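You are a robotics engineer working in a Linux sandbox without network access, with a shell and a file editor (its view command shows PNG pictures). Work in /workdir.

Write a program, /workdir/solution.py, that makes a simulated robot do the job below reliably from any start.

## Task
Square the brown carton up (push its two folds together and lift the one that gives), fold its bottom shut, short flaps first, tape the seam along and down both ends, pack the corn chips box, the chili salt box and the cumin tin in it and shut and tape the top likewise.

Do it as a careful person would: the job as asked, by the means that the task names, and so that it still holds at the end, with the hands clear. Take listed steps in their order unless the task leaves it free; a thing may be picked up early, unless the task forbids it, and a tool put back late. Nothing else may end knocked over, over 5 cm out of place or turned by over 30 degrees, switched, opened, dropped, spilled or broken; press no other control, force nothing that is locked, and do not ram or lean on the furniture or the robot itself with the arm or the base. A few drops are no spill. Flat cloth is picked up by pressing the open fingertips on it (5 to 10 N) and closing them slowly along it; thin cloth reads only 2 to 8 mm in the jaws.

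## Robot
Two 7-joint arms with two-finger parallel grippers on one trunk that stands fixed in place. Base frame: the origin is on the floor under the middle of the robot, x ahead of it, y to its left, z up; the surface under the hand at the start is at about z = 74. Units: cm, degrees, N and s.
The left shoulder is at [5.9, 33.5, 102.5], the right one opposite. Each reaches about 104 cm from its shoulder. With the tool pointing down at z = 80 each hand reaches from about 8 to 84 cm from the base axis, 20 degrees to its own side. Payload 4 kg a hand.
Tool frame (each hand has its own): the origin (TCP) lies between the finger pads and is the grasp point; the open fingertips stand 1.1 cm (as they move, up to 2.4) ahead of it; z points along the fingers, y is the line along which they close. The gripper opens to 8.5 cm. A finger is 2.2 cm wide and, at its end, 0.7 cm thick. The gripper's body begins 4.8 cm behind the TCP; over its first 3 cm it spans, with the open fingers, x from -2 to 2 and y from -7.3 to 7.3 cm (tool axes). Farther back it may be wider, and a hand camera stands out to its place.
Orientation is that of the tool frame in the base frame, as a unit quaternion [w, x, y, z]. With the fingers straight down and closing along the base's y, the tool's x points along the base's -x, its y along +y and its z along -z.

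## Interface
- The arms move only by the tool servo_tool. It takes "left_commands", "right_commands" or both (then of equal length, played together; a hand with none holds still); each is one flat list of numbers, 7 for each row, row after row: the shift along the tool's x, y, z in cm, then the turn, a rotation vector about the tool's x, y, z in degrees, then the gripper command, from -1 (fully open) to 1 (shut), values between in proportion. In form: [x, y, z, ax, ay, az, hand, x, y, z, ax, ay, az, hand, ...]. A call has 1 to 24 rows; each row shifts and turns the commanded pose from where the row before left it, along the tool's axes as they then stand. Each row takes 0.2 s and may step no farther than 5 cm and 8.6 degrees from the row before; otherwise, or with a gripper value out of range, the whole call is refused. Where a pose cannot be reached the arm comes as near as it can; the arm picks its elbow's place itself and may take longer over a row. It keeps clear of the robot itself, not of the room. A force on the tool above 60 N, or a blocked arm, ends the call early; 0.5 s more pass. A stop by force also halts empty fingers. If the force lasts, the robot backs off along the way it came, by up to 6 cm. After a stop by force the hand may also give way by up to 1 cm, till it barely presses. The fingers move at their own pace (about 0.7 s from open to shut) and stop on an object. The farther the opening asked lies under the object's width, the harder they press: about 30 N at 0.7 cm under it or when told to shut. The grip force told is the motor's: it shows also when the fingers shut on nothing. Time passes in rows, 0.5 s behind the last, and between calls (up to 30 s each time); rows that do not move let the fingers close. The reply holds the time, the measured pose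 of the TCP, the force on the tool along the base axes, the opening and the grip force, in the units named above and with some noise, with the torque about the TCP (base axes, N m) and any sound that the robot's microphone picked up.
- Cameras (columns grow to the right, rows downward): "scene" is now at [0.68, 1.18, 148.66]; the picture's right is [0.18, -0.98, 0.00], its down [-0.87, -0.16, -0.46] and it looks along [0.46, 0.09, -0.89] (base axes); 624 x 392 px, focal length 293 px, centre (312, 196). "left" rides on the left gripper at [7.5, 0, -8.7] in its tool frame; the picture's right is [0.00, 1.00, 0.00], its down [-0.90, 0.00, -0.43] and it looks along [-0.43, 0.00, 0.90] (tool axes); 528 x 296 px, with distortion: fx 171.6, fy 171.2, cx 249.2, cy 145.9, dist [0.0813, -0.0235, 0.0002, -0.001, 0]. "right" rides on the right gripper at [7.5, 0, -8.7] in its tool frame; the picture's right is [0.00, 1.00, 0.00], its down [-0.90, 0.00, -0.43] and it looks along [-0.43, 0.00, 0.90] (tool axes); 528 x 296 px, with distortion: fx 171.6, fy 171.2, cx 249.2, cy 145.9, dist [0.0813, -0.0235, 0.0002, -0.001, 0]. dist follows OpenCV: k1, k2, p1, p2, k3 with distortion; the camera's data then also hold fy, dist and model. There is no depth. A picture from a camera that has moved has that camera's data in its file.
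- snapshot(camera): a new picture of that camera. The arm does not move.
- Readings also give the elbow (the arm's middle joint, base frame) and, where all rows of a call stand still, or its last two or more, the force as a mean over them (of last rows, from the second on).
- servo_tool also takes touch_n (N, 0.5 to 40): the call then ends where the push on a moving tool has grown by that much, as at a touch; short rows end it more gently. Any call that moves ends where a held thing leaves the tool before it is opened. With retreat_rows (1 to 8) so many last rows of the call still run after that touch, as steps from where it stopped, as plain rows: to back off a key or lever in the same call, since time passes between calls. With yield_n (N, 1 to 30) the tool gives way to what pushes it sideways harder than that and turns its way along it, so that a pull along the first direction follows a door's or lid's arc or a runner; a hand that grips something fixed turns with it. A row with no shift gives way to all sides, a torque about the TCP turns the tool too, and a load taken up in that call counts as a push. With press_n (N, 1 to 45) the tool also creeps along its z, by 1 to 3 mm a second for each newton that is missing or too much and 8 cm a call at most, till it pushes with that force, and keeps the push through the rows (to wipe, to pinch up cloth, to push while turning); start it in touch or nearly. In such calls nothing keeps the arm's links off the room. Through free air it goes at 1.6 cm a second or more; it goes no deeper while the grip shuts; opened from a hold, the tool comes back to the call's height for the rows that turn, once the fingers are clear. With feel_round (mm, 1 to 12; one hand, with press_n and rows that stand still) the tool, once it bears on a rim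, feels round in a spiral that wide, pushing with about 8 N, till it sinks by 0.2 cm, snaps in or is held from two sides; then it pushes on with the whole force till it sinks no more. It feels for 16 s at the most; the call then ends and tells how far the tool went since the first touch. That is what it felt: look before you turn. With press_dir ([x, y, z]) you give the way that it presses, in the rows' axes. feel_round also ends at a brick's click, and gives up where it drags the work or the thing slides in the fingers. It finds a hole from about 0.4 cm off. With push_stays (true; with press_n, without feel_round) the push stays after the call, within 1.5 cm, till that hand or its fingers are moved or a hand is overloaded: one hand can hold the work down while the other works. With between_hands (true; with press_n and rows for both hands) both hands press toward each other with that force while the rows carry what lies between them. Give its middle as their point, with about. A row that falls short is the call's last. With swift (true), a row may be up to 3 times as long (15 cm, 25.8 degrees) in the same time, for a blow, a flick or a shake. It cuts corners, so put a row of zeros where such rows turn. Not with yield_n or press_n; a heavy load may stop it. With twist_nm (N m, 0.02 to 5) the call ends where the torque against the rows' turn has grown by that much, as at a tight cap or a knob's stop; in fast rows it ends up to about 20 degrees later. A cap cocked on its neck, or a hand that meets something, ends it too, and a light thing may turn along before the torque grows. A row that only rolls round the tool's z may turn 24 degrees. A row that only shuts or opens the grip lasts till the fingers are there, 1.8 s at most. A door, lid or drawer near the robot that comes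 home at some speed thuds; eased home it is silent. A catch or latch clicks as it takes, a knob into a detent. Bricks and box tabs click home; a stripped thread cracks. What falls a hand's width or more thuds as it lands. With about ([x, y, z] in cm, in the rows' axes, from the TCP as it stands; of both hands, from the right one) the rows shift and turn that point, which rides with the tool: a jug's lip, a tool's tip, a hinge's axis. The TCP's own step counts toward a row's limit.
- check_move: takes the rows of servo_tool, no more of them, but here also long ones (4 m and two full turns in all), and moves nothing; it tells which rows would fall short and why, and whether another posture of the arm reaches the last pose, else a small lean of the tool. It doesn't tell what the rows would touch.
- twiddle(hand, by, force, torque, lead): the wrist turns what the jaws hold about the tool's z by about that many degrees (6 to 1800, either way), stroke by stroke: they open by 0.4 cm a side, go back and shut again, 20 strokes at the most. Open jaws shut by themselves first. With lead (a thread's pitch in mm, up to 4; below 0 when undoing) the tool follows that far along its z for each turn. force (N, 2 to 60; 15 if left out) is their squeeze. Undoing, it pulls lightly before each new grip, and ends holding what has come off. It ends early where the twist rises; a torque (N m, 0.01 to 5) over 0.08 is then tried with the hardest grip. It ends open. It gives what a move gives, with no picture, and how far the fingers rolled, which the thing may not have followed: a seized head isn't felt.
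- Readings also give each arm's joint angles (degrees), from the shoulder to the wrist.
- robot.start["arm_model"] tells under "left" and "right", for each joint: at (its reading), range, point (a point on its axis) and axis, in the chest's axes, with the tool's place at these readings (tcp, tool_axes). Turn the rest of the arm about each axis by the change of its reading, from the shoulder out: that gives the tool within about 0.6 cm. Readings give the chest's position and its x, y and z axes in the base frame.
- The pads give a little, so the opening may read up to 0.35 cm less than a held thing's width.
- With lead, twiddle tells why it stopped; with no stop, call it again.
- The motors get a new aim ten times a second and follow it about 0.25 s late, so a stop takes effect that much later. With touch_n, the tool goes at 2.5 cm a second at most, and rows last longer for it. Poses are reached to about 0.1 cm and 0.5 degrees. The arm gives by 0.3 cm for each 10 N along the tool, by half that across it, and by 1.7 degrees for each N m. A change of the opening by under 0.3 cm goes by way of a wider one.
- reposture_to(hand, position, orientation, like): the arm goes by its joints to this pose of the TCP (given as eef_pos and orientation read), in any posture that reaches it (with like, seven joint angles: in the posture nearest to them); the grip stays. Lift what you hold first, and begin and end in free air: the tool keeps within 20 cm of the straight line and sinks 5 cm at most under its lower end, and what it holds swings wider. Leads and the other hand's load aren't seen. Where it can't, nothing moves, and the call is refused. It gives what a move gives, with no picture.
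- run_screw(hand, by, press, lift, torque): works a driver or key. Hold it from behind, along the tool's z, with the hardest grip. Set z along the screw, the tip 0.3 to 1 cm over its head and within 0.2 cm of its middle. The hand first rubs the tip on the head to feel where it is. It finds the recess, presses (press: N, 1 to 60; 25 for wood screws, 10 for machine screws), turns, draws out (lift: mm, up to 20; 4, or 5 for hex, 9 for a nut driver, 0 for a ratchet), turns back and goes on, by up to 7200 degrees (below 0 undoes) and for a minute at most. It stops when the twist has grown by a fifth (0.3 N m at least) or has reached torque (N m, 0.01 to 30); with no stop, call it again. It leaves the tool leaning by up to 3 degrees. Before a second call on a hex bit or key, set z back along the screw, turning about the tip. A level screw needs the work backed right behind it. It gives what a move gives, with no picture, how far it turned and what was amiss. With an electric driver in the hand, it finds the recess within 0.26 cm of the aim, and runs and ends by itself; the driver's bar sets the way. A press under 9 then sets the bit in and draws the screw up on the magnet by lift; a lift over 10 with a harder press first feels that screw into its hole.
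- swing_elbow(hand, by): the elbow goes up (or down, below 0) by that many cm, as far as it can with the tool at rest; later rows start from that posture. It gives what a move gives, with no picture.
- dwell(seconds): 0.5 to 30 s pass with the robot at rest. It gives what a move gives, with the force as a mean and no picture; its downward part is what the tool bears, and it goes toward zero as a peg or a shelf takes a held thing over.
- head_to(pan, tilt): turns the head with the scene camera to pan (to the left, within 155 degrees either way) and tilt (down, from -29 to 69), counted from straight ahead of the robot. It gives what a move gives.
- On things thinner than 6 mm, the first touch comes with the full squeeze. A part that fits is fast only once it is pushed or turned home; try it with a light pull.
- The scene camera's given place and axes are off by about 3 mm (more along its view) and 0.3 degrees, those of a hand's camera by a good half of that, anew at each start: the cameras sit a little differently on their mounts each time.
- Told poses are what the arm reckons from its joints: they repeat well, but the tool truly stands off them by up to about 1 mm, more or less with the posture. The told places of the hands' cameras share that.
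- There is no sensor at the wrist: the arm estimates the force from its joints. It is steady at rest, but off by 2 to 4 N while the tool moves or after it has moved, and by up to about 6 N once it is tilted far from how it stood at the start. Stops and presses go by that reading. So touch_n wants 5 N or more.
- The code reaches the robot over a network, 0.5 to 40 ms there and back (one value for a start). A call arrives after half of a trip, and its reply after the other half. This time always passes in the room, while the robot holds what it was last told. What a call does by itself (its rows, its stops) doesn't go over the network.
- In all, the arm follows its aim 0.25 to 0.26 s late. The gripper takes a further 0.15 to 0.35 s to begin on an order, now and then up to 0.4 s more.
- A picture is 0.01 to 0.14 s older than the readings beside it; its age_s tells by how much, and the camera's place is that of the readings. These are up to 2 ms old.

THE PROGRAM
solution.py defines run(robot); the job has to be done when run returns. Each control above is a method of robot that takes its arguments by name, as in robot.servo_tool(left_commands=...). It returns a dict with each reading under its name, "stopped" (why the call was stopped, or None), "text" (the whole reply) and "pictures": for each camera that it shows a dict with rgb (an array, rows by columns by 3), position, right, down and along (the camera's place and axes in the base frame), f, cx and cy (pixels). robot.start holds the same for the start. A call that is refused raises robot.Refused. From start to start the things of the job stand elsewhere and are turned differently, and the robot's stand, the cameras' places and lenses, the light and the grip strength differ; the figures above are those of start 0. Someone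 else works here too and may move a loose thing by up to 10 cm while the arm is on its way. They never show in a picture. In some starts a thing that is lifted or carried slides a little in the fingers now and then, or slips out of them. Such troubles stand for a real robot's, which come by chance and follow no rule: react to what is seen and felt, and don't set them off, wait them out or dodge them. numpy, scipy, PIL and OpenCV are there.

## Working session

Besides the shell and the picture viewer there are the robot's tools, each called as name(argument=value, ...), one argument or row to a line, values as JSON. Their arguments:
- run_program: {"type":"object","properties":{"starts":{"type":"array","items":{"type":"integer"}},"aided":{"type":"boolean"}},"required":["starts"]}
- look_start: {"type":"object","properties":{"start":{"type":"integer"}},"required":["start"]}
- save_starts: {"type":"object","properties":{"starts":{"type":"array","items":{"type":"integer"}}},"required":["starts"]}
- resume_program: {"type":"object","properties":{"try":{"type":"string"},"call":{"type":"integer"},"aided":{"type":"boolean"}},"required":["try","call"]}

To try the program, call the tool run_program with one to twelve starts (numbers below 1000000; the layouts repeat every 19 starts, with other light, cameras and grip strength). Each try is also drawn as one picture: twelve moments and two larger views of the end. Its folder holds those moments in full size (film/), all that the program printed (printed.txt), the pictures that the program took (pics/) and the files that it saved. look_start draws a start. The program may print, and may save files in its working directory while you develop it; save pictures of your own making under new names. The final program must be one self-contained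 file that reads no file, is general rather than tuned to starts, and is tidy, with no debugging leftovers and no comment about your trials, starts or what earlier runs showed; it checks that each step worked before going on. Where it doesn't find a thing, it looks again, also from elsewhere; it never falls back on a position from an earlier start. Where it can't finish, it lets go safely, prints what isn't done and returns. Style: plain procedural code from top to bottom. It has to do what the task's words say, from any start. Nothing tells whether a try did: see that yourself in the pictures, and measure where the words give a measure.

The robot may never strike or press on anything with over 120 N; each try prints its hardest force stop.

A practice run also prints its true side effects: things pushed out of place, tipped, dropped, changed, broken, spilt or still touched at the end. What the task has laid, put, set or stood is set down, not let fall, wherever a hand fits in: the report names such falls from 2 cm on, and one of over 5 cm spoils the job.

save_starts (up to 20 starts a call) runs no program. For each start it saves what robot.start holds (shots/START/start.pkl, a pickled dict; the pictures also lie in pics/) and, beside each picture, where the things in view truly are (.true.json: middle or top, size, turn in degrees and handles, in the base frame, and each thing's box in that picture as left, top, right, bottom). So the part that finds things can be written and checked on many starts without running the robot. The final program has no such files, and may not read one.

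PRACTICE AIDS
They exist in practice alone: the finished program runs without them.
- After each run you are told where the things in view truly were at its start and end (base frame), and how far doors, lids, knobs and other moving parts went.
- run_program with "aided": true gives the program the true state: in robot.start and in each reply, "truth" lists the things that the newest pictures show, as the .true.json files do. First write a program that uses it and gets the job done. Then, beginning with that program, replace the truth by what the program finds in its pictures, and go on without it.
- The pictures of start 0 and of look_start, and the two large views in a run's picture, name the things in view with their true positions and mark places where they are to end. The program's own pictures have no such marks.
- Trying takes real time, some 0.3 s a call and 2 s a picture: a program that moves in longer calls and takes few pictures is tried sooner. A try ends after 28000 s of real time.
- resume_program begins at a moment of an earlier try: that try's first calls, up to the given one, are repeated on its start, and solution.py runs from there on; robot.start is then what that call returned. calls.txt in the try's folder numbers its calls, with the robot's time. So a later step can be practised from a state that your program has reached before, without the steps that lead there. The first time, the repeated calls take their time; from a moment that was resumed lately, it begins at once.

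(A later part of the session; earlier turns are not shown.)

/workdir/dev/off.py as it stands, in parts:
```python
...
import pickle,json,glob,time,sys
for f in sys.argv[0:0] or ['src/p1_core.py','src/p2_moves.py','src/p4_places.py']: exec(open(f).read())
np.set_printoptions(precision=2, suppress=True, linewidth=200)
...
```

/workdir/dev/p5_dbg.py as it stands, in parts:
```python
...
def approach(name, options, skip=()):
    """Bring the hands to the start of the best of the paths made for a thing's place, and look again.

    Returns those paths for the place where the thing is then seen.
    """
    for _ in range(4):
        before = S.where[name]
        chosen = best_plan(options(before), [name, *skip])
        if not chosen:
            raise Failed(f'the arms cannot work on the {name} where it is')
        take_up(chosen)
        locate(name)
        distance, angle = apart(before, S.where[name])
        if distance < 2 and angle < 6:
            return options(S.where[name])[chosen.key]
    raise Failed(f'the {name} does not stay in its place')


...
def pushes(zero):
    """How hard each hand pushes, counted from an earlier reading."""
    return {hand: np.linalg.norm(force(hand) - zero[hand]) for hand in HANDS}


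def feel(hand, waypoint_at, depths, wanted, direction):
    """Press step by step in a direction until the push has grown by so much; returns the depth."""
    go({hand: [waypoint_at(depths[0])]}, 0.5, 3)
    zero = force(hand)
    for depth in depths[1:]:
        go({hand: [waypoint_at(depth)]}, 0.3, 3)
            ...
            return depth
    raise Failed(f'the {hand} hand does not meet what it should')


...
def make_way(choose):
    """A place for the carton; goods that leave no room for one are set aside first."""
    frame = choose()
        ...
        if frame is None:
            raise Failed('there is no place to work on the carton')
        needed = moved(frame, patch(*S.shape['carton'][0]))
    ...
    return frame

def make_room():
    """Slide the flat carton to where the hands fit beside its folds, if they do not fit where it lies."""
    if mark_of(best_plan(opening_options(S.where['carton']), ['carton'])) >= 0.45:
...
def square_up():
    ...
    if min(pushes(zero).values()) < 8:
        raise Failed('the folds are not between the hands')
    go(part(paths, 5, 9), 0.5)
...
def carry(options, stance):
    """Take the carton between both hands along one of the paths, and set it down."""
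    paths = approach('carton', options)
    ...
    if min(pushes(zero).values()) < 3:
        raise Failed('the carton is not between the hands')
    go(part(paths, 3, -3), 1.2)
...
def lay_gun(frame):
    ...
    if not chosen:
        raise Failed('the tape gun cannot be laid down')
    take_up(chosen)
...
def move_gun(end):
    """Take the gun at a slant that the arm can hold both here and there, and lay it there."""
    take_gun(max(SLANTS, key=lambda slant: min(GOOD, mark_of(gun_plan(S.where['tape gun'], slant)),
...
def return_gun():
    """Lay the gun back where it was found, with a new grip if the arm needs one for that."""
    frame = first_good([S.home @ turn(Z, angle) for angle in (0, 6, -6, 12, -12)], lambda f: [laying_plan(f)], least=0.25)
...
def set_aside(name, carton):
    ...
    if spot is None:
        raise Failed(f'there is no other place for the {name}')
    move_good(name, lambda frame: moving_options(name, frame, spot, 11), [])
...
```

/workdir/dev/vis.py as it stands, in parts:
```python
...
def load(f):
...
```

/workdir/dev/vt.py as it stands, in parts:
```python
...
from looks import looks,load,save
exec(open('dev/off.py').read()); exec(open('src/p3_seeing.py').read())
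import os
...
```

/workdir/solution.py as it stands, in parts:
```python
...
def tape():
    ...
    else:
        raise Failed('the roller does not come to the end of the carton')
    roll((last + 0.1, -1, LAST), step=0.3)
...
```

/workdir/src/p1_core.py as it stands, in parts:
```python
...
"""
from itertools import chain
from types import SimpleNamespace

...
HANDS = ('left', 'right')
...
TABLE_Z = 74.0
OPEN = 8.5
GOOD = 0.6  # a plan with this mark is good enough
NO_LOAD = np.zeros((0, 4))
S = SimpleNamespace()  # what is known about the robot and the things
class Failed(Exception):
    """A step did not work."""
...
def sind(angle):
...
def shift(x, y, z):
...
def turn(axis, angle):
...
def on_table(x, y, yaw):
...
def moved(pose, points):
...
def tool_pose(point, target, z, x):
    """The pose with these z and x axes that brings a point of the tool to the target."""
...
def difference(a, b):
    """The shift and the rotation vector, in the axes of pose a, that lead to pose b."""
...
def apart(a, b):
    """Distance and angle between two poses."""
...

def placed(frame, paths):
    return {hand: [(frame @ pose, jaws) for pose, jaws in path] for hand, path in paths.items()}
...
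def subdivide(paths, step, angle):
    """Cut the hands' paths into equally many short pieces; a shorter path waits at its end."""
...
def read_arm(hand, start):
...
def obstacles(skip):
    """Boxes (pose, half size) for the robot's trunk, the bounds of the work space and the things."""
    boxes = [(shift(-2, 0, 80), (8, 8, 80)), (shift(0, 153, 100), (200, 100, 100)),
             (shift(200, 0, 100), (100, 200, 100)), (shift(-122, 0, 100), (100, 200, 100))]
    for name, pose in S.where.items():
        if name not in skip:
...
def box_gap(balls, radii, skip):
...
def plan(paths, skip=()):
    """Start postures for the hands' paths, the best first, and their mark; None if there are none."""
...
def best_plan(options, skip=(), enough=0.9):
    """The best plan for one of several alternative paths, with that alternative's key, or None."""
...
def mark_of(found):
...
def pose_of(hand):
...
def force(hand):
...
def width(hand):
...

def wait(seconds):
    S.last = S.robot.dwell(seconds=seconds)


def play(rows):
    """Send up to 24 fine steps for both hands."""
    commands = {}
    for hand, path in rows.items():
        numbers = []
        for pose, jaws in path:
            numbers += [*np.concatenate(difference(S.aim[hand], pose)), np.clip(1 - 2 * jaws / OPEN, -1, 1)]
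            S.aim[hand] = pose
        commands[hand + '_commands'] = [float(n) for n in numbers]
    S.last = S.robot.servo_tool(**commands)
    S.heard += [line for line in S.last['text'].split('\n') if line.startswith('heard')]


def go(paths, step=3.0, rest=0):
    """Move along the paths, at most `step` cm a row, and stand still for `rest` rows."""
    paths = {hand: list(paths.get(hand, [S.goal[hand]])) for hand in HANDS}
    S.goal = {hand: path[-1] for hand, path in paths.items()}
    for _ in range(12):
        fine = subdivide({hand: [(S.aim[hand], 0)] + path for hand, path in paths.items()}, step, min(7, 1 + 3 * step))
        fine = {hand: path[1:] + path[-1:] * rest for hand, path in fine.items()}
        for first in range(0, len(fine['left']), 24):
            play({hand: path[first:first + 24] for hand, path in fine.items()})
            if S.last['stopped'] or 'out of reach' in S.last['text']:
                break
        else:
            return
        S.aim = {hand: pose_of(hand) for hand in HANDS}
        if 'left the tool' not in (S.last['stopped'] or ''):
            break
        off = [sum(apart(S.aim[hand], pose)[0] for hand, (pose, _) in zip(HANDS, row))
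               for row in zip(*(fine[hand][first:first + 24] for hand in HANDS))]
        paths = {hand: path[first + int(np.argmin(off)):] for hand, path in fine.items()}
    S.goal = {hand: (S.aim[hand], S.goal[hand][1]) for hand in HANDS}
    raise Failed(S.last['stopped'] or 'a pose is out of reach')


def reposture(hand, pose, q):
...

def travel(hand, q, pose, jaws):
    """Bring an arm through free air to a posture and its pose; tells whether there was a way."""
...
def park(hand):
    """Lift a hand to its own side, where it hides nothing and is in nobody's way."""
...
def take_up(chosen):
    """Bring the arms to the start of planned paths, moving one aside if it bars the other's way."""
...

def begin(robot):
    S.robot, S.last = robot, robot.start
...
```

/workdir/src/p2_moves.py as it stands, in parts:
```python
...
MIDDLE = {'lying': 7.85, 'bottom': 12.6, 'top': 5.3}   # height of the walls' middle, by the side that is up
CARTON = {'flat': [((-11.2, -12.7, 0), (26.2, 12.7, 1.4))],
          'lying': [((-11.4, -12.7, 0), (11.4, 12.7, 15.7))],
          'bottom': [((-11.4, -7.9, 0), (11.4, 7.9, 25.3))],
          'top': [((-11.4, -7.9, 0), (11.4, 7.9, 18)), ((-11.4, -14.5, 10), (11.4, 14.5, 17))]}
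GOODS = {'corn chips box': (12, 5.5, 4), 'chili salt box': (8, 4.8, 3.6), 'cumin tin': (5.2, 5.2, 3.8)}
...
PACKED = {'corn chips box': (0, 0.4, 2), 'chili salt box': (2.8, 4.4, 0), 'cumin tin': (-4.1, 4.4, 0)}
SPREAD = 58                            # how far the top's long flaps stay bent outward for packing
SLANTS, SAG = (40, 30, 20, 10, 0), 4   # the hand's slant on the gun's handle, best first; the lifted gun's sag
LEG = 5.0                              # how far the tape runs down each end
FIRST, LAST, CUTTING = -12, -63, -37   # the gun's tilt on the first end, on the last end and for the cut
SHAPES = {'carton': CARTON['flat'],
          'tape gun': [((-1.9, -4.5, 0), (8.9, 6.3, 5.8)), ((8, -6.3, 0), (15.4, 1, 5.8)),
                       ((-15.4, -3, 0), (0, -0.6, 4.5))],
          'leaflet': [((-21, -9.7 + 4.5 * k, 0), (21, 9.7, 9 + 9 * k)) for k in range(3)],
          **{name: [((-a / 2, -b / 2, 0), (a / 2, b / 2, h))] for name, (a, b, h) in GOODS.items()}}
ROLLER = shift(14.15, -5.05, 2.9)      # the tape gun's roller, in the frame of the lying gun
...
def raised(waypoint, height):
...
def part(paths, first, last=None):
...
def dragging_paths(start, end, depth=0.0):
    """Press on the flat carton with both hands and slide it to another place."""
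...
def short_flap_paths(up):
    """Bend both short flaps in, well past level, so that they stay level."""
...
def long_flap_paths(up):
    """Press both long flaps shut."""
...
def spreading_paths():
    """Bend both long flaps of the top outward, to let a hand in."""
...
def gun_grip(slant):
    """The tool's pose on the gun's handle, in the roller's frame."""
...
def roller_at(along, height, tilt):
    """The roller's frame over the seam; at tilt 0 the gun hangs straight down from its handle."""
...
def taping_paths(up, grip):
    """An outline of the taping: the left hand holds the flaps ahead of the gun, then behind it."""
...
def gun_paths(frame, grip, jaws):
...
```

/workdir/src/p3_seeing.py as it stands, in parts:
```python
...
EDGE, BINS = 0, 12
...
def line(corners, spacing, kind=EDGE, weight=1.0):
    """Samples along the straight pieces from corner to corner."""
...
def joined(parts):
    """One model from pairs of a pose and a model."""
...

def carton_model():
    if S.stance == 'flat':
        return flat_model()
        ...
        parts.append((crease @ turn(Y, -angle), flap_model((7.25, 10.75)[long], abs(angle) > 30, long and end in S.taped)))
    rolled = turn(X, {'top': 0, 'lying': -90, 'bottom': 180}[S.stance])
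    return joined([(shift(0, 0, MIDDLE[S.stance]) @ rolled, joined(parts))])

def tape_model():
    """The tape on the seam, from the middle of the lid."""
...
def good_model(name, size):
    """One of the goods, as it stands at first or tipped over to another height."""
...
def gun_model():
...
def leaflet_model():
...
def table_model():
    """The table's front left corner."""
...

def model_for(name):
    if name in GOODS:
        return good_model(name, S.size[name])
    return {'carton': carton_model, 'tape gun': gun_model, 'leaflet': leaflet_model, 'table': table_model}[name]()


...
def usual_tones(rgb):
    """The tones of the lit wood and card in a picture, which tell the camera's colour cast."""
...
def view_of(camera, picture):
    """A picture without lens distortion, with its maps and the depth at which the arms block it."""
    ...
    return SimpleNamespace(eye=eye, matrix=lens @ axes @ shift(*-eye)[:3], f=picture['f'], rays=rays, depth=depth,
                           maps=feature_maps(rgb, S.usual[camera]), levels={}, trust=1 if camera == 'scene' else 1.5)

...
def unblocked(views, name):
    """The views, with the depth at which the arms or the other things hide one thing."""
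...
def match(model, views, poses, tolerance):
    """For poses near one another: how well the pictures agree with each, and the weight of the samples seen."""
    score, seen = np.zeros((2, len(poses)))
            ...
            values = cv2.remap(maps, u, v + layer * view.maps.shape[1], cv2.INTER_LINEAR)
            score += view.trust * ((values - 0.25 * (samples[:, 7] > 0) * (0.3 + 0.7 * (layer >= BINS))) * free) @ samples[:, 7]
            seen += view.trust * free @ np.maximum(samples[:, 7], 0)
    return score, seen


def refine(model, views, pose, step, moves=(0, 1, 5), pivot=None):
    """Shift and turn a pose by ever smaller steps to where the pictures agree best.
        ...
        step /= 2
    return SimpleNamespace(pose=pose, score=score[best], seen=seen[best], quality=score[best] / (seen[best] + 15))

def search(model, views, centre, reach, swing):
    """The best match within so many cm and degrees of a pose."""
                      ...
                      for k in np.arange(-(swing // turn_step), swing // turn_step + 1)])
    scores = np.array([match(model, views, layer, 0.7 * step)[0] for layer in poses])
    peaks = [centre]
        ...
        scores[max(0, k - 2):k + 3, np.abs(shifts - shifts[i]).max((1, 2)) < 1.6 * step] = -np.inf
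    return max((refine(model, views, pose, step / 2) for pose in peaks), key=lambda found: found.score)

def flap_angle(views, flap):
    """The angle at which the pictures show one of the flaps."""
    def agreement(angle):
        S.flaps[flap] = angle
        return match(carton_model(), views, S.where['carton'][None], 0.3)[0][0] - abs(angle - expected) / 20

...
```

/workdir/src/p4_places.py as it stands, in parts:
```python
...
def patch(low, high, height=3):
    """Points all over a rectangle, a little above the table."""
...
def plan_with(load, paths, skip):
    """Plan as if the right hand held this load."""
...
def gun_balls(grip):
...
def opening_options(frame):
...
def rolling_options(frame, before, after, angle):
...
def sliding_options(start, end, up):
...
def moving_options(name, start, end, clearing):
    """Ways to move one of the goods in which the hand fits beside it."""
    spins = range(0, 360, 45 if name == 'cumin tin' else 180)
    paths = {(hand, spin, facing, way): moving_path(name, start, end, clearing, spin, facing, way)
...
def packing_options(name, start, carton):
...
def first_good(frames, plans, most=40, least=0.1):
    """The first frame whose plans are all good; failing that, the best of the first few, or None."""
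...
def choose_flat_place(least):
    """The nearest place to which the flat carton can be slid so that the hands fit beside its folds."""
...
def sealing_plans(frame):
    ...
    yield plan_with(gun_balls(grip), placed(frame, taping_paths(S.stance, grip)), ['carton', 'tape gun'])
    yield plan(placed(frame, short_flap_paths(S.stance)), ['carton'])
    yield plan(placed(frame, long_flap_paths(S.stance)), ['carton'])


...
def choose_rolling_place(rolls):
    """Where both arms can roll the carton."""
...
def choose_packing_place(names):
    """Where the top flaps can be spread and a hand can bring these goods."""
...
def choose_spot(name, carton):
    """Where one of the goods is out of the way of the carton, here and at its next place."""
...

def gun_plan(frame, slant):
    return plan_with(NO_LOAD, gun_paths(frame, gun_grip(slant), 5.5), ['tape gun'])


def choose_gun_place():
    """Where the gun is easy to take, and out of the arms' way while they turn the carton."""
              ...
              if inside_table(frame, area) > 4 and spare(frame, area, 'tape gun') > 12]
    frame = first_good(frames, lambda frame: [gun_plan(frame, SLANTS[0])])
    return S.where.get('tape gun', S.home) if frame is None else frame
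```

```bash
cd /workdir; cp -r src src_old1; python3 - <<'EOF'
import re
def sub(f,a,b,n=1):
    s=open(f).read(); assert s.count(a)>=1,(f,a); open(f,'w').write(s.replace(a,b) if n==0 else s.replace(a,b,n))
f='src/p1_core.py'
sub(f,"from itertools import chain\n","from functools import partial\nfrom itertools import chain\n")
sub(f,'''def placed(frame, paths):''','''def alike(a, b, distance=2, angle=6):
    return np.all(np.less(apart(a, b), (distance, angle)))


def placed(frame, paths):''')
sub(f,'''    boxes = [(shift(-2, 0, 80), (8, 8, 80)), (shift(0, 153, 100), (200, 100, 100)),
             (shift(200, 0, 100), (100, 200, 100)), (shift(-122, 0, 100), (100, 200, 100))]
''','''    wall = shift(170, 0, 100) if S.table is None else S.table @ shift(0, 180, 0) @ turn(Z, 90)
    boxes = [(shift(-2, 0, 80), (8, 8, 80)), (shift(0, 153, 100), (200, 100, 100)),
             (wall, (100, 300, 100)), (shift(-122, 0, 100), (100, 200, 100))]
''')
s=open(f).read()
a=s.index("def wait(seconds):"); b=s.index("def travel(")
s=s[:a]+'''def wait(seconds):
    S.last = S.robot.dwell(seconds=seconds)


def empty(hand):
    S.held[hand], S.load[hand] = None, NO_LOAD


def check_loads():
    for hand, name in S.held.items():
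        if name and width(hand) < 1.2:
            empty(hand)
            raise Failed(f'the {name} has slipped from the {hand} hand')


def halted():
    """After a stop, the hands go on from where they are."""
    S.aim = {hand: pose_of(hand) for hand in HANDS}
    S.goal = {hand: (S.aim[hand], S.goal[hand][1]) for hand in HANDS}


def play(rows, **options):
    """Send up to 24 fine steps for both hands."""
    for hand, path in rows.items():
        numbers = []
        for pose, jaws in path:
            numbers += [*np.concatenate(difference(S.aim[hand], pose)), np.clip(1 - 2 * jaws / OPEN, -1, 1)]
            S.aim[hand], S.goal[hand] = pose, (pose, jaws)
        options[hand + '_commands'] = [float(n) for n in numbers]
    S.last = S.robot.servo_tool(**options)
    S.heard += [line for line in S.last['text'].split('\\n') if line.startswith('heard')]
    trouble = S.last['stopped'] or ('a pose is out of reach' if 'out of reach' in S.last['text'] else None)
    if trouble:
        halted()
        wait(1)
    check_loads()
    return trouble


def go(paths, step=3.0, rest=0, **options):
    """Move along the paths, at most `step` cm a row, and stand still for `rest` rows."""
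    paths = {hand: list(paths.get(hand, [S.goal[hand]])) for hand in HANDS}
    for _ in range(12):
        fine = subdivide({hand: [(S.aim[hand], 0)] + path for hand, path in paths.items()}, step, min(7, 1 + 3 * step))
        fine = {hand: path[1:] + path[-1:] * rest for hand, path in fine.items()}
        for first in range(0, len(fine['left']), 24):
            trouble = play({hand: path[first:first + 24] for hand, path in fine.items()}, **options)
            if trouble:
                break
        else:
            return
        if 'left the tool' not in trouble:
            break
        off = [sum(apart(S.aim[hand], pose)[0] for hand, (pose, _) in zip(HANDS, row))
               for row in zip(*(fine[hand][first:first + 24] for hand in HANDS))]
        paths = {hand: path[first + int(np.argmin(off)):] for hand, path in fine.items()}
    raise Failed(trouble)


def descend(paths):
    """Move toward the work, and stop at anything that is in the way."""
    go(paths, 0.5, 2, touch_n=14)


def reposture(hand, pose, q):
    x, y, z, w = Rotation.from_matrix(pose[:3, :3]).as_quat().tolist()
    S.last = S.robot.reposture_to(hand=hand, position=pose[:3, 3].tolist(), orientation=[w, x, y, z], like=q.tolist())
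    S.aim[hand], S.goal[hand] = pose, (pose, S.goal[hand][1])
    trouble = S.last['stopped']
    if trouble:
        halted()
        wait(1)
    check_loads()
    if trouble:
        raise Failed(trouble)


'''+s[b:]
s=s[:s.index("def begin(robot):")].rstrip()+'\n'
open(f,'w').write(s)

f='src/p2_moves.py'
sub(f,'''SLANTS, SAG = (40, 30, 20, 10, 0), 4   # the hand's slant on the gun's handle, best first; the lifted gun's sag''',
'''SLANTS, SAG = (40, 30, 20, 10, 0), 4   # the hand's slant on the gun's handle, best first; the lifted gun's sag''')
sub(f,'''SHAPES = {'carton': CARTON['flat'],
          'tape gun':''','''SHAPES = {'tape gun':''')
sub(f,'''for k in range(3)],
          **{name: [((-a / 2, -b / 2, 0), (a / 2, b / 2, h))] for name, (a, b, h) in GOODS.items()}}''','''for k in range(3)]}''')

f='src/p3_seeing.py'
sub(f,'''def carton_model():
    if S.stance == 'flat':''','''def carton_model(stance):
    if stance == 'flat':''')
sub(f,'''{'top': 0, 'lying': -90, 'bottom': 180}[S.stance])
    return joined([(shift(0, 0, MIDDLE[S.stance]) @ rolled''','''{'top': 0, 'lying': -90, 'bottom': 180}[stance])
    return joined([(shift(0, 0, MIDDLE[stance]) @ rolled''')
sub(f,'''def model_for(name):
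    if name in GOODS:
        return good_model(name, S.size[name])
    return {'carton': carton_model, 'tape gun': gun_model, 'leaflet': leaflet_model, 'table': table_model}[name]()
''','''def form_of(name):
    """How a thing stands: the carton's stance, or the size of one of the goods along its frame's axes."""
    return S.stance if name == 'carton' else S.size.get(name)


def model_for(name, form=None):
    if name in GOODS:
        return good_model(name, form or form_of(name))
    if name == 'carton':
        return carton_model(form or form_of(name))
    return gun_model() if name == 'tape gun' else leaflet_model()
''')
sub(f,"levels={}, trust=1 if camera == 'scene' else 1.5)","levels={}, close=camera in HANDS)")
sub(f,'''            score += view.trust * ((values - 0.25 * (samples[:, 7] > 0) * (0.3 + 0.7 * (layer >= BINS))) * free) @ samples[:, 7]
            seen += view.trust * free @ np.maximum(samples[:, 7], 0)
''','''            weights = samples[:, 7] * (1.5 if view.close else 1)
            score += ((values - 0.25 * (weights > 0) * (0.3 + 0.7 * (layer >= BINS))) * free) @ weights
            seen += free @ np.maximum(weights, 0)
''')
sub(f,'''def refine(model''','''def certainty(score, seen):
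    return score / np.sqrt(seen + 15)


def refine(model''')
sub(f,'''    return SimpleNamespace(pose=pose, score=score[best], seen=seen[best], quality=score[best] / (seen[best] + 15))''',
'''    return SimpleNamespace(pose=pose, seen=seen[best], quality=score[best] / (seen[best] + 15),
                           certainty=certainty(score[best], seen[best]))''')
sub(f,"scores = np.array([match(model, views, layer, 0.7 * step)[0] for layer in poses])","scores = np.array([certainty(*match(model, views, layer, 0.7 * step)) for layer in poses])")
sub(f,"key=lambda found: found.score)","key=lambda found: found.certainty)")
sub(f,"return match(carton_model(), views,","return match(carton_model(S.stance), views,")

f='src/p4_places.py'
sub(f,'''    spins = range(0, 360, 45 if name == 'cumin tin' else 180)''','''    spins = range(0, 360, 45 if S.size[name] == GOODS['cumin tin'] else 180)''')
sub(f,'''    yield plan(placed(frame, short_flap_paths(S.stance)), ['carton'])
    yield plan(placed(frame, long_flap_paths(S.stance)), ['carton'])
''','''    for paths in (short_flap_paths, long_flap_paths):
        yield plan_with(NO_LOAD, placed(frame, paths(S.stance)), ['carton'])
''')
EOF
cat > src/p3z_finding.py <<'EOF'


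# ---------------------------------------------------------------- finding the things

def settle(name, form, frame):
    """Note how a thing stands, and where."""
    S.where[name] = frame
    if name == 'carton':
        S.stance, S.shape[name] = form, CARTON[form]
    elif name in GOODS:
        S.size[name], S.shape[name] = form, [((-form[0] / 2, -form[1] / 2, 0), (form[0] / 2, form[1] / 2, form[2]))]


def take_view(camera):
    return view_of(camera, S.robot.snapshot(camera=camera)['pictures'][camera])


def turn_head(pan):
    S.pan, S.last = pan, S.robot.head_to(pan=float(pan), tilt=55)


def look(frame):
    """Views of a place, from the head and from the hands that are near it."""
    pan = np.degrees(np.arctan2(frame[1, 3], frame[0, 3]))
    if abs(pan - S.pan) > 25:
        turn_head(pan)
    return [take_view('scene')] + [take_view(hand) for hand in HANDS if apart(S.aim[hand], frame)[0] < 42]


def sighting(name, views, guesses):
    """The best match for a thing near any of the guesses (form, pose, cm, degrees); None if it is a poor one."""
    views, matches = unblocked(views, name), []
    for form, pose, reach, swing in guesses:
        model = model_for(name, form)
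        found = search(model, views, pose, reach, 0 if form == GOODS['cumin tin'] else swing)
        close = refine(model, [view for view in views if view.close], found.pose, 0.4, (0, 1))
        found.form, found.pose = form, close.pose if close.seen > 60 and close.quality > 0.2 else found.pose
        matches.append(found)
    best = max(matches, key=lambda found: found.certainty)
    return best if best.quality > 0.17 else None


def forms_of(name):
    """One of the goods stands upright, unless it has fallen on its side."""
    length, breadth, height = GOODS[name]
    return [(length, breadth, height)] + [(length, height, breadth)] * (name in S.handled)


def nearby(name):
    """Guesses for a thing near its last place; the carton may also be as the last move should have left it."""
    if name in GOODS:
        return [(form, S.where[name], 13, 90) for form in forms_of(name)]
    return [(form, pose, 13, 30) for form, pose in [(form_of(name), S.where[name])] + S.hoped * (name == 'carton')]


def anywhere(name):
    """Guesses for a thing all over the table."""
    if name in GOODS:
        return [(form, on_table(60, -15, 0), 45, 90) for form in forms_of(name)]
    if name in S.where:
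        return [(form, pose, 40, 90) for form, pose, _, _ in nearby(name)]
    return [(form_of(name), on_table(62, -24, -90), 58, 180 if name == 'tape gun' else 90)]


def in_carton(name):
    """Guesses for one of the goods on the carton's floor, or on another of the goods."""
    return [(form, S.where['carton'] @ shift(0, 0, level) @ turn(Z, 90), 8, 90)
            for form in forms_of(name) for level in (0.4, 4.4)[:1 + len(S.packed)]]


def find(name, views, guesses):
    """Search for a thing and note where it is; tells whether it was found."""
    found = sighting(name, views, guesses)
    if found and found.pose[2, 3] > TABLE_Z + 0.2:
        S.packed.add(name)
        S.where.pop(name, None)
    elif found:
        settle(name, found.form, found.pose)
        S.hoped = [] if name == 'carton' else S.hoped
    return bool(found)


def locate(name):
    """Look where a thing is now, and whether any of the others has been moved."""
    views = look(S.where[name])
    if not find(name, views, nearby(name)):
        raise Failed(f'the {name} is not to be seen at its place')
    for neighbour in [n for n in S.where if n != name]:
        still = refine(model_for(neighbour), unblocked(views, neighbour), S.where[neighbour], 0.4)
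        if still.seen > 25 and still.quality < 0.12:
            found = sighting(neighbour, views, nearby(neighbour))
            if found and found.quality > 0.25:
                settle(neighbour, found.form, found.pose)
    return views


def lookouts():
    """Views from ever more places: with the hands aside, with the head turned, with a hand over the table."""
    for hand in HANDS:
        park(hand)
    views = [take_view(hand) for hand in HANDS]
    for pans in ((-35, 0), (30, -65)):
        for pan in pans:
            turn_head(pan)
            views.append(take_view('scene'))
        yield views
    for hand, x, y in (('left', 45, 10), ('left', 42, -16), ('right', 52, -50), ('right', 58, -22)):
        chosen = best_plan({yaw: {hand: [(tool_pose(np.zeros(3), (x, y, 108), -Z, turn(Z, yaw)[:3, 0]), S.goal[hand][1])]}
                            for yaw in (180, 90, 270, 0)})
        if chosen:
            take_up(chosen)
            yield look(on_table(x, y, 0))
    for hand in HANDS:
        park(hand)


def survey():
    """Find every thing anew that is neither held nor packed."""
    missing = [name for name in ('leaflet', 'tape gun', 'carton', *GOODS) if name not in {*S.packed, *S.held.values()}]
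    for views in lookouts():
        for name in list(missing):
            inside = in_carton(name) if name in S.handled and S.stance == 'top' else []
            if name in S.where and find(name, views, nearby(name) + inside) or find(name, views, anywhere(name) + inside):
                missing.remove(name)
        if S.table is None:
            found = search(table_model(), unblocked([v for v in views if not v.close], None), on_table(28, 15, -80), 30, 60)
            S.table = found.pose if found.quality > 0.3 else None
        if S.table is not None and not missing:
            return
    if S.table is None or missing != ['leaflet']:
        raise Failed('cannot find the ' + ' or the '.join(missing or ['table']))


def look_at_grip():
    """Measure how the tape gun sits in the right hand."""
    S.load['right'] = NO_LOAD
    view = take_view('right')
    gun = pose_of('right') @ np.linalg.inv(ROLLER @ S.grip)
    found = max((refine(gun_model(), [view], gun, step, (0, 2, 4, 5), (-4.85, -1.8, 3.2)) for step in (0.8, 1.6, 3.2)),
                key=lambda found: found.certainty)
    if found.quality > 0.4:
        S.grip = np.linalg.inv(found.pose @ ROLLER) @ pose_of('right')
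    S.load['right'] = gun_balls(S.grip)
    if found.quality <= 0.4:
        raise Failed('the tape gun does not sit well in the hand')
EOF
cat > src/p5_steps.py <<'EOF'


# ---------------------------------------------------------------- handling

def approach(name, options, skip=()):
    """Bring the hands to the start of the best of the paths made for a thing's place, and look again.

    Returns those paths for the place where the thing is then seen.
    """
    for _ in range(4):
        before = dict(S.where)
        chosen = best_plan(options(S.where[name]), [name, *skip])
        if not chosen:
            raise Failed(f'the arms cannot work on the {name} where it is')
        take_up(chosen)
        if S.held['right'] == 'tape gun':
            look_at_grip()
        locate(name)
        paths = options(S.where[name]).get(chosen.key)
        if (paths and all(alike(before[n], S.where[n], 2, 10) for n in before)
                and all(alike(a[0], b[0], 3, 10) for hand in paths for a, b in zip(paths[hand], chosen.paths[hand]))):
            return paths
    raise Failed(f'the {name} does not stay in its place')


def forces():
    return {hand: force(hand) for hand in HANDS}


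def pushes(zero):
    """How hard each hand pushes, counted from an earlier reading."""
    return [np.linalg.norm(force(hand) - zero[hand]) for hand in HANDS]


def feel(hand, waypoint_at, depths, wanted, direction):
    """Press step by step in a direction until the push has grown by so much; returns the depth."""
    go({hand: [waypoint_at(depths[0])]}, 0.5, 3)
    zero = force(hand)
    for depth in depths[1:]:
        go({hand: [waypoint_at(depth)]}, 0.3, 3)
        if (zero - force(hand)) @ direction >= wanted:
            return depth
    raise Failed(f'the {hand} hand does not meet what it should')


def pick_up(name, hand, path, size):
    """Go down with the open hand, shut it on a thing that is so wide, and lift that to the path's end."""
    descend({hand: path[:2]})
    go({hand: [(path[1][0], 0)]}, rest=6)
    if abs(width(hand) - size) > 0.6:
        raise Failed(f'the {name} is not between the fingers')
    S.held[hand] = name
    del S.where[name]
    go({hand: [(path[-1][0], 0)]}, 1.0, 2)


def set_down(hand, pose, jaws, firmly, deepest=1.3):
    """Lower what a hand holds to about a pose until it stands, open the hand and lift it."""
    descend({hand: [raised((pose, 0), 2.4)]})
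    depth = feel(hand, lambda d: raised((pose, 0), -d), np.arange(-2.4, deepest, 0.3), firmly, -Z)
    empty(hand)
    go({hand: [raised((pose, jaws), -depth)]}, rest=5)
    go({hand: [raised((pose, jaws), 12)]}, 1.0)


def withdraw():
    """Open the hands that hold nothing, back both out of whatever they touch, and lift them."""
    for hand in HANDS:
        pose, jaws = S.goal[hand]
        jaws = 7 if jaws == 0 and not S.held[hand] else jaws
        back = pose @ shift(0, 0, -2.5)
        rise = np.clip(TABLE_Z + 30 - back[2, 3], 0, 16)
        if rise or jaws != S.goal[hand][1]:
            try:
                go({hand: [(pose, jaws)] * 5 + [(back, jaws), raised((back, jaws), rise)]}, 1.0)
            except Failed as trouble:
                print(f'lifting the {hand} hand: {trouble}')


# ---------------------------------------------------------------- the goods

def move_good(name, options, carton=None):
    """Take one of the goods along one of the paths and set it down; if that fails, put it back."""
    (hand, path), = approach(name, options, ['carton'] if carton is not None else []).items()
    start, carton = S.where[name], carton if carton is None else S.where['carton']
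    S.handled.add(name)
    pick_up(name, hand, path[:4], S.size[name][1])
    try:
        go({hand: path[4:7]}, 1.5, 2)
        correction = np.eye(4)
        if carton is not None:
            locate('carton')
            correction = S.where['carton'] @ np.linalg.inv(carton)
        over, place = (correction @ pose for pose, _ in path[6:8])
        go({hand: [(over, 0)]}, 1.0)
        set_down(hand, place, path[8][1], 4, 1.3 if carton is None else 1.3 + PACKED[name][1])
        go({hand: [(over, path[8][1])]}, 1.5)
    except Failed:
        if S.held[hand]:
            go({hand: [raised(S.goal[hand], path[6][0][2, 3] - S.aim[hand][2, 3]), *path[5:2:-1]]}, 1.0)
            set_down(hand, path[2][0], path[1][1], 4)
            S.where[name] = start
        raise


def set_aside(name, carton):
    spot = choose_spot(name, carton)
    if spot is None:
        raise Failed(f'there is no other place for the {name}')
    move_good(name, lambda frame: moving_options(name, frame, spot, 11))
    S.where[name] = spot
    locate(name)


def make_way(choose):
    """A place for the carton; goods that leave no room for one are set aside first."""
    frame = choose()
    if frame is None:
        goods = {name: S.where.pop(name) for name in GOODS if name in S.where}
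        frame = choose()
        S.where.update(goods)
        if frame is None:
            raise Failed('there is no place to work on the carton')
        needed = moved(frame, patch(*S.shape['carton'][0]))
        for name in goods:
            if box_gap(needed, 0, set(S.where) - {name}) < 3:
                set_aside(name, frame)
    return frame


def pack(name):
    if name in S.packed:
        return
    if mark_of(best_plan(packing_options(name, S.where[name], S.where['carton']), [name, 'carton'], GOOD)) < 0.15:
        slide(make_way(lambda: choose_packing_place([name])))
    move_good(name, lambda frame: packing_options(name, frame, S.where['carton']), S.where['carton'])
    if not find(name, look(S.where['carton']), in_carton(name)):
        raise Failed(f'the {name} is not to be seen in the carton')


# ---------------------------------------------------------------- the tape gun

def take_gun(slant):
    path = approach('tape gun', lambda frame: {0: gun_paths(frame, gun_grip(slant), 5.5)})['right']
    S.home = S.where['tape gun'] if S.home is None else S.home
    S.slant, S.grip = slant, gun_grip(slant + SAG + 0.6 * (SLANTS[0] - slant))
    pick_up('tape gun', 'right', path, 2.2)
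    look_at_grip()


def lay_gun(frame):
    chosen = gun_plan(frame, S.slant + SAG, 0)
    if not chosen:
        raise Failed('the tape gun cannot be laid down')
    take_up(chosen)
    set_down('right', chosen.paths['right'][1][0], 5.5, 6)
    S.where['tape gun'] = frame
    locate('tape gun')


def put_gun_aside():
    if S.held['right'] == 'tape gun':
        lay_gun(choose_gun_place(S.slant + SAG))


def move_gun(end):
    """Take the gun at a slant that the arm can hold both here and there, and lay it there."""
    take_gun(max(SLANTS, key=lambda slant: min(GOOD, mark_of(gun_plan(S.where['tape gun'], slant)),
                                               mark_of(gun_plan(end, slant + SAG)))))
    lay_gun(end)


def fetch_gun():
    if mark_of(gun_plan(S.where['tape gun'], SLANTS[0])) < 0.25:
        move_gun(choose_gun_place())
    take_gun(SLANTS[0])


def return_gun():
    """Lay the gun back where it was found, with a new grip if the arm needs one for that."""
    if S.held['right'] == 'tape gun':
        frame = first_good([S.home @ turn(Z, angle) for angle in (0, 6, -6, 12, -12)],
                           lambda frame: [gun_plan(frame, S.slant + SAG, 0)], least=0.25)
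        lay_gun(choose_gun_place(S.slant + SAG) if frame is None else frame)
    for _ in range(3):
        if S.home is None or alike(S.where['tape gun'], S.home, 3, 20):
            return
        move_gun(S.home)
    raise Failed('the tape gun is not at its place')


# ---------------------------------------------------------------- the carton

def make_room():
    """Slide the flat carton to where the hands fit beside its folds, if they do not fit where it lies."""
    if mark_of(best_plan(opening_options(S.where['carton']), ['carton'])) >= 0.45:
        return
    end = choose_flat_place(0.5)
    if end is None:
        move_gun(choose_gun_place())
        end = make_way(lambda: choose_flat_place(0.1))
    paths = approach('carton', lambda frame: {0: dragging_paths(frame, end)})
    descend(part(paths, 0, 2))
    for hand, path in paths.items():
        depth = feel(hand, lambda d: raised(path[2], -d), np.arange(-0.75, 1, 0.25), 6, -Z)
        paths[hand] = [raised(waypoint, -depth) for waypoint in path]
    S.hoped = [('flat', end)]
    go(part(paths, 2, -1), 0.8)
    go(part(paths, -1), 1.5)
    locate('carton')


def square_up():
    if S.stance != 'flat':
        return
    make_room()
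    paths = approach('carton', opening_options)
    descend(part(paths, 0, 2))
    zero = forces()
    go(part(paths, 2, 3), 0.4)
    go(part(paths, 3, 5), 0.2, 2)
    if min(pushes(zero)) < 8:
        raise Failed('the folds are not between the hands')
    S.hoped = [('lying', S.where['carton'] @ shift(11.3, 0, 0))]
    for first, last, step in ((5, 9, 0.5), (9, 16, 0.8), (16, 17, 0.3), (17, 19, 2), (19, 23, 0.8)):
        go(part(paths, first, last), step)
    wait(20)
    go(part(paths, 23), 0.7)
    locate('carton')
    if S.stance != 'lying':
        raise Failed('the carton is still flat')


def carry(options, stance, end=None):
    """Take the carton between both hands along one of the paths, and set it down."""
    paths = approach('carton', options)
    descend(part(paths, 0, 2))
    zero = forces()
    go(part(paths, 2, 3), 0.4, 2)
    if min(pushes(zero)) < 3:
        raise Failed('the carton is not between the hands')
    end = S.where['carton'] if end is None else end
    S.hoped = [(stance, end)]
    go(part(paths, 3, -3), 1.2)
    go(part(paths, -3, -2), 0.3, 1)
    go(part(paths, -2, -1), 0.6)
    go(part(paths, -1), 2)
    locate('carton')
    if S.stance != stance or not alike(S.where['carton'], end, 4, 10):
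        raise Failed('the carton has not gone with the hands')


def slide(end):
    if not alike(S.where['carton'], end, 1.5, 4):
        carry(lambda frame: sliding_options(frame, end, S.stance), S.stance, end)


def turn_up(side):
    """Roll the carton by quarter turns about its length, until its bottom or its top is up."""
    put_gun_aside()
    order, angle = (['top', 'lying', 'bottom'], -90) if side == 'bottom' else (['bottom', 'lying', 'top'], 90)
    order = order[order.index(S.stance):]
    rolls = [(before, after, angle) for before, after in zip(order, order[1:])]
    if rolls:
        slide(make_way(lambda: choose_rolling_place(rolls)))
    for roll in rolls:
        carry(lambda frame: rolling_options(frame, *roll), roll[1])


def bend(paths, deepest, seconds, long, expected, least):
    """Push two flaps along the paths, hold them at the deepest waypoint, let them go and see where they stay."""
    paths = approach('carton', lambda frame: {0: placed(frame, paths)})
    descend(part(paths, 0, 2))
    zero = forces()
    flaps = [(S.stance, long, spin) for spin in (0, 180)]
    S.flaps.update(dict.fromkeys(flaps, expected))
    for i in range(2, deepest + 1):
        go(part(paths, i, i + 1), 1.0)
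        if max(pushes(zero)) > 14:
            break
    wait(seconds)
    go(part(paths, deepest + 1, -1), 1.0)
    go(part(paths, -1), 2)
    views = unblocked(locate('carton'), 'carton')
    if min(flap_angle(views, flap) / least for flap in flaps) < 1:
        raise Failed('the flaps do not stay as they were bent')


def stand_for_sealing(enough):
    if min(map(mark_of, sealing_plans(S.where['carton']))) < enough:
        slide(make_way(choose_sealing_place))


def fold_short_flaps():
    stand_for_sealing(GOOD)
    bend(short_flap_paths(S.stance), 12, 18, 0, 92, 60)


def fold_long_flaps():
    stand_for_sealing(0.1)
    bend(long_flap_paths(S.stance), 11, 15, 1, 52, 30)


def spread_flaps():
    slide(make_way(lambda: choose_packing_place(list(GOODS))))
    bend(spreading_paths(), 9, 10, 1, -48, -20)


# ---------------------------------------------------------------- taping
# The arm gives like a spring, so the roller presses when it is told to be a little inside the card.

def lid():
    return S.where['carton'] @ shift(0, 0, MIDDLE[S.stance] + 5.3)


def gun_at(along, height, tilt):
    return lid() @ roller_at(along, height, tilt) @ S.grip, 0.0


def roll(*places, step=0.5):
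    go({'right': [gun_at(*place) for place in places]}, step, 2)


def roller():
    """Where the roller is: along the seam, and above the lid."""
    return (np.linalg.inv(lid()) @ pose_of('right') @ np.linalg.inv(S.grip))[[0, 2], 3]


def roll_on_top(alongs, tilts):
    for along, tilt in zip(alongs, tilts):
        roll((along, roller()[1] - 0.05 - sind(tilt + 10) ** 2, tilt))


def left_at(make, along, height, lean):
    pose, jaws = make(along, height, lean)
    return lid() @ pose, jaws


def hold_lid(along, lean):
    go({'left': [left_at(on_lid, along, 5.5, lean)]}, 1.5)
    feel('left', lambda d: left_at(on_lid, along, -d, lean), [-5.5, *np.arange(0.5, 2.6, 0.3)], 19, -Z)


def heard(sound):
    return any(sound in line for line in S.heard)


def stick_tape():
    """Press the tape's end on the first end wall; it is heard unrolling once it holds. Returns how far in that was."""
    for nudge in (0, 0.9, -1.8):
        S.grip, S.heard = shift(0, 0, nudge) @ S.grip, []
        roll((-14.5, -LEG, FIRST), step=1.5)
        first = feel('right', lambda d: gun_at(d, -LEG, FIRST), np.arange(-14, -8.5, 0.25), 8.5, lid()[:3, 0])
        roll((first, 1 - LEG, FIRST), step=0.4)
        if heard('rip'):
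            return first
    roll((-17, -3, FIRST), step=1.5)
    raise Failed('the tape does not stick')


def tape_along_seam(first):
    """Roll up the first end and over the lid, while the left hand holds the flaps ahead of the gun, then behind it."""
    start = roller()[0]
    roll((first, 0, FIRST), step=0.4)
    roll((first, 1.7, FIRST), (start + 2, 1.8, FIRST), step=0.3)
    top = -feel('right', lambda d: gun_at(start + 2, -d, FIRST), np.arange(-1.8, 0.5, 0.12), 8, -Z)
    roll((-5, top, FIRST))
    go({'left': [left_at(on_lid, 6, 4, 15)]}, 0.7)
    go({'left': [left_at(beside_lid, 6, 0, 15), left_at(beside_lid, -6, 0, -10)]})
    roll_on_top(np.linspace(-3, 7, 6), np.linspace(FIRST - 4, CUTTING, 6))
    hold_lid(-6, -10)
    roll_on_top(np.linspace(7.5, start + 21.5, 5), np.linspace(CUTTING - 5, LAST, 5))
    top = roller()[1]
    for last in np.arange(start + 22, start + 28, 0.25):
        roll((last, top - 0.7, LAST))
        if roller()[1] < top - 0.7:
            return last
    raise Failed('the roller does not come to the end of the carton')


def tape_down_and_cut(last):
    """Roll down the last end, and tilt the gun until its blade cuts the tape."""
    roll((last + 0.1, -1, LAST), step=0.3)
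    for height in np.linspace(-1.3, -LEG, 5):
        last = roller()[0] - 0.55
        roll((last, height, LAST), step=0.4)
    S.heard = []
    for tilt in range(-49, -24, 3):
        roll((last, -LEG, tilt))
        if heard('snap'):
            roll((last + 3.5, -LEG, tilt))
            roll((17, -3, CUTTING), step=1.5)
            return
    raise Failed('the tape is not cut')


def tape():
    put_gun_aside()
    stand_for_sealing(0.1)
    fetch_gun()
    approach('carton', lambda frame: {0: placed(frame, taping_paths(S.stance, S.grip))})
    hold_lid(6, 15)
    tape_down_and_cut(tape_along_seam(stick_tape()))
    go({'left': [left_at(on_lid, -6, 9, -10)]}, 1.0)
    if match(tape_model(), look(lid()), lid()[None], 0.3)[0][0] <= 0:
        raise Failed('there is no tape on the seam')
    S.taped.add(S.stance)
    S.flaps.update({(S.stance, long, spin): 90 for long in (0, 1) for spin in (0, 180)})


# ---------------------------------------------------------------- the job

def begin(robot):
    S.robot, S.last, S.pan = robot, robot.start, robot.start['head pan, tilt'][0]
    S.usual = {camera: usual_tones(picture['rgb']) for camera, picture in robot.start['pictures'].items()}
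    S.arm = {hand: read_arm(hand, robot.start) for hand in HANDS}
    S.aim = {hand: pose_of(hand) for hand in HANDS}
    S.goal = {hand: (S.aim[hand], OPEN) for hand in HANDS}
    S.held, S.load = dict.fromkeys(HANDS), dict.fromkeys(HANDS, NO_LOAD)
    S.where, S.shape, S.size, S.table, S.home = {}, dict(SHAPES), dict(GOODS), None, None
    S.stance, S.hoped, S.heard = 'flat', [], []
    S.flaps = {(end, long, spin): 0 for end in ('bottom', 'top') for long in (0, 1) for spin in (0, 180)}
    S.taped, S.packed, S.handled = set(), set(), set()
    S.random = np.random.default_rng(1)


def start_over():
    withdraw()
    survey()


def clear_hands():
    withdraw()
    for hand in HANDS:
        park(hand)


def attempt(what, step, tries=4):
    """Do a step; after a failure, take the hands away, look at everything anew and do it again."""
    for count in range(tries):
        try:
            if count:
                start_over()
            step()
            return True
        except (Failed, S.robot.Refused) as trouble:
            print(f'{what}: {trouble}')
            halted()
    return False


def job():
    steps = [('find the things', start_over), ('square the carton up', square_up)]
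    for side in ('bottom', 'top'):
        steps += [(f'turn the {side} up', partial(turn_up, side))]
        if side == 'top':
            steps += [('spread the flaps', spread_flaps)] + [(f'pack the {name}', partial(pack, name)) for name in GOODS]
        steps += [(f'fold the short {side} flaps', fold_short_flaps), (f'fold the long {side} flaps', fold_long_flaps),
                  (f'tape the {side}', tape)]
    return steps


def run(robot):
    begin(robot)
    steps = job()
    while steps and attempt(*steps[0]):
        steps.pop(0)
    if steps:
        attempt('lift the hands', withdraw, 1)
    steps += [step for step in (('put the tape gun back', return_gun), ('clear the hands', clear_hands)) if not attempt(*step)]
    print('Not done: ' + '; '.join(what for what, _ in steps) if steps else 'The carton is packed and taped shut.')
EOF
python3 - <<'EOF'
def sub(f,a,b):
    s=open(f).read(); assert s.count(a)>=1,(f,a); open(f,'w').write(s.replace(a,b,1))
f='/workdir/src/p4_places.py'
sub(f,'''def gun_plan(frame, slant):
    return plan_with(NO_LOAD, gun_paths(frame, gun_grip(slant), 5.5), ['tape gun'])


def choose_gun_place():''','''def gun_plan(frame, slant, jaws=5.5):
    return plan_with(NO_LOAD, gun_paths(frame, gun_grip(slant), jaws), ['tape gun'])


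def choose_gun_place(slant=SLANTS[0]):''')
sub(f,"frame = first_good(frames, lambda frame: [gun_plan(frame, SLANTS[0])])","frame = first_good(frames, lambda frame: [gun_plan(frame, slant)])")
EOF
```

```text
(no output)
```

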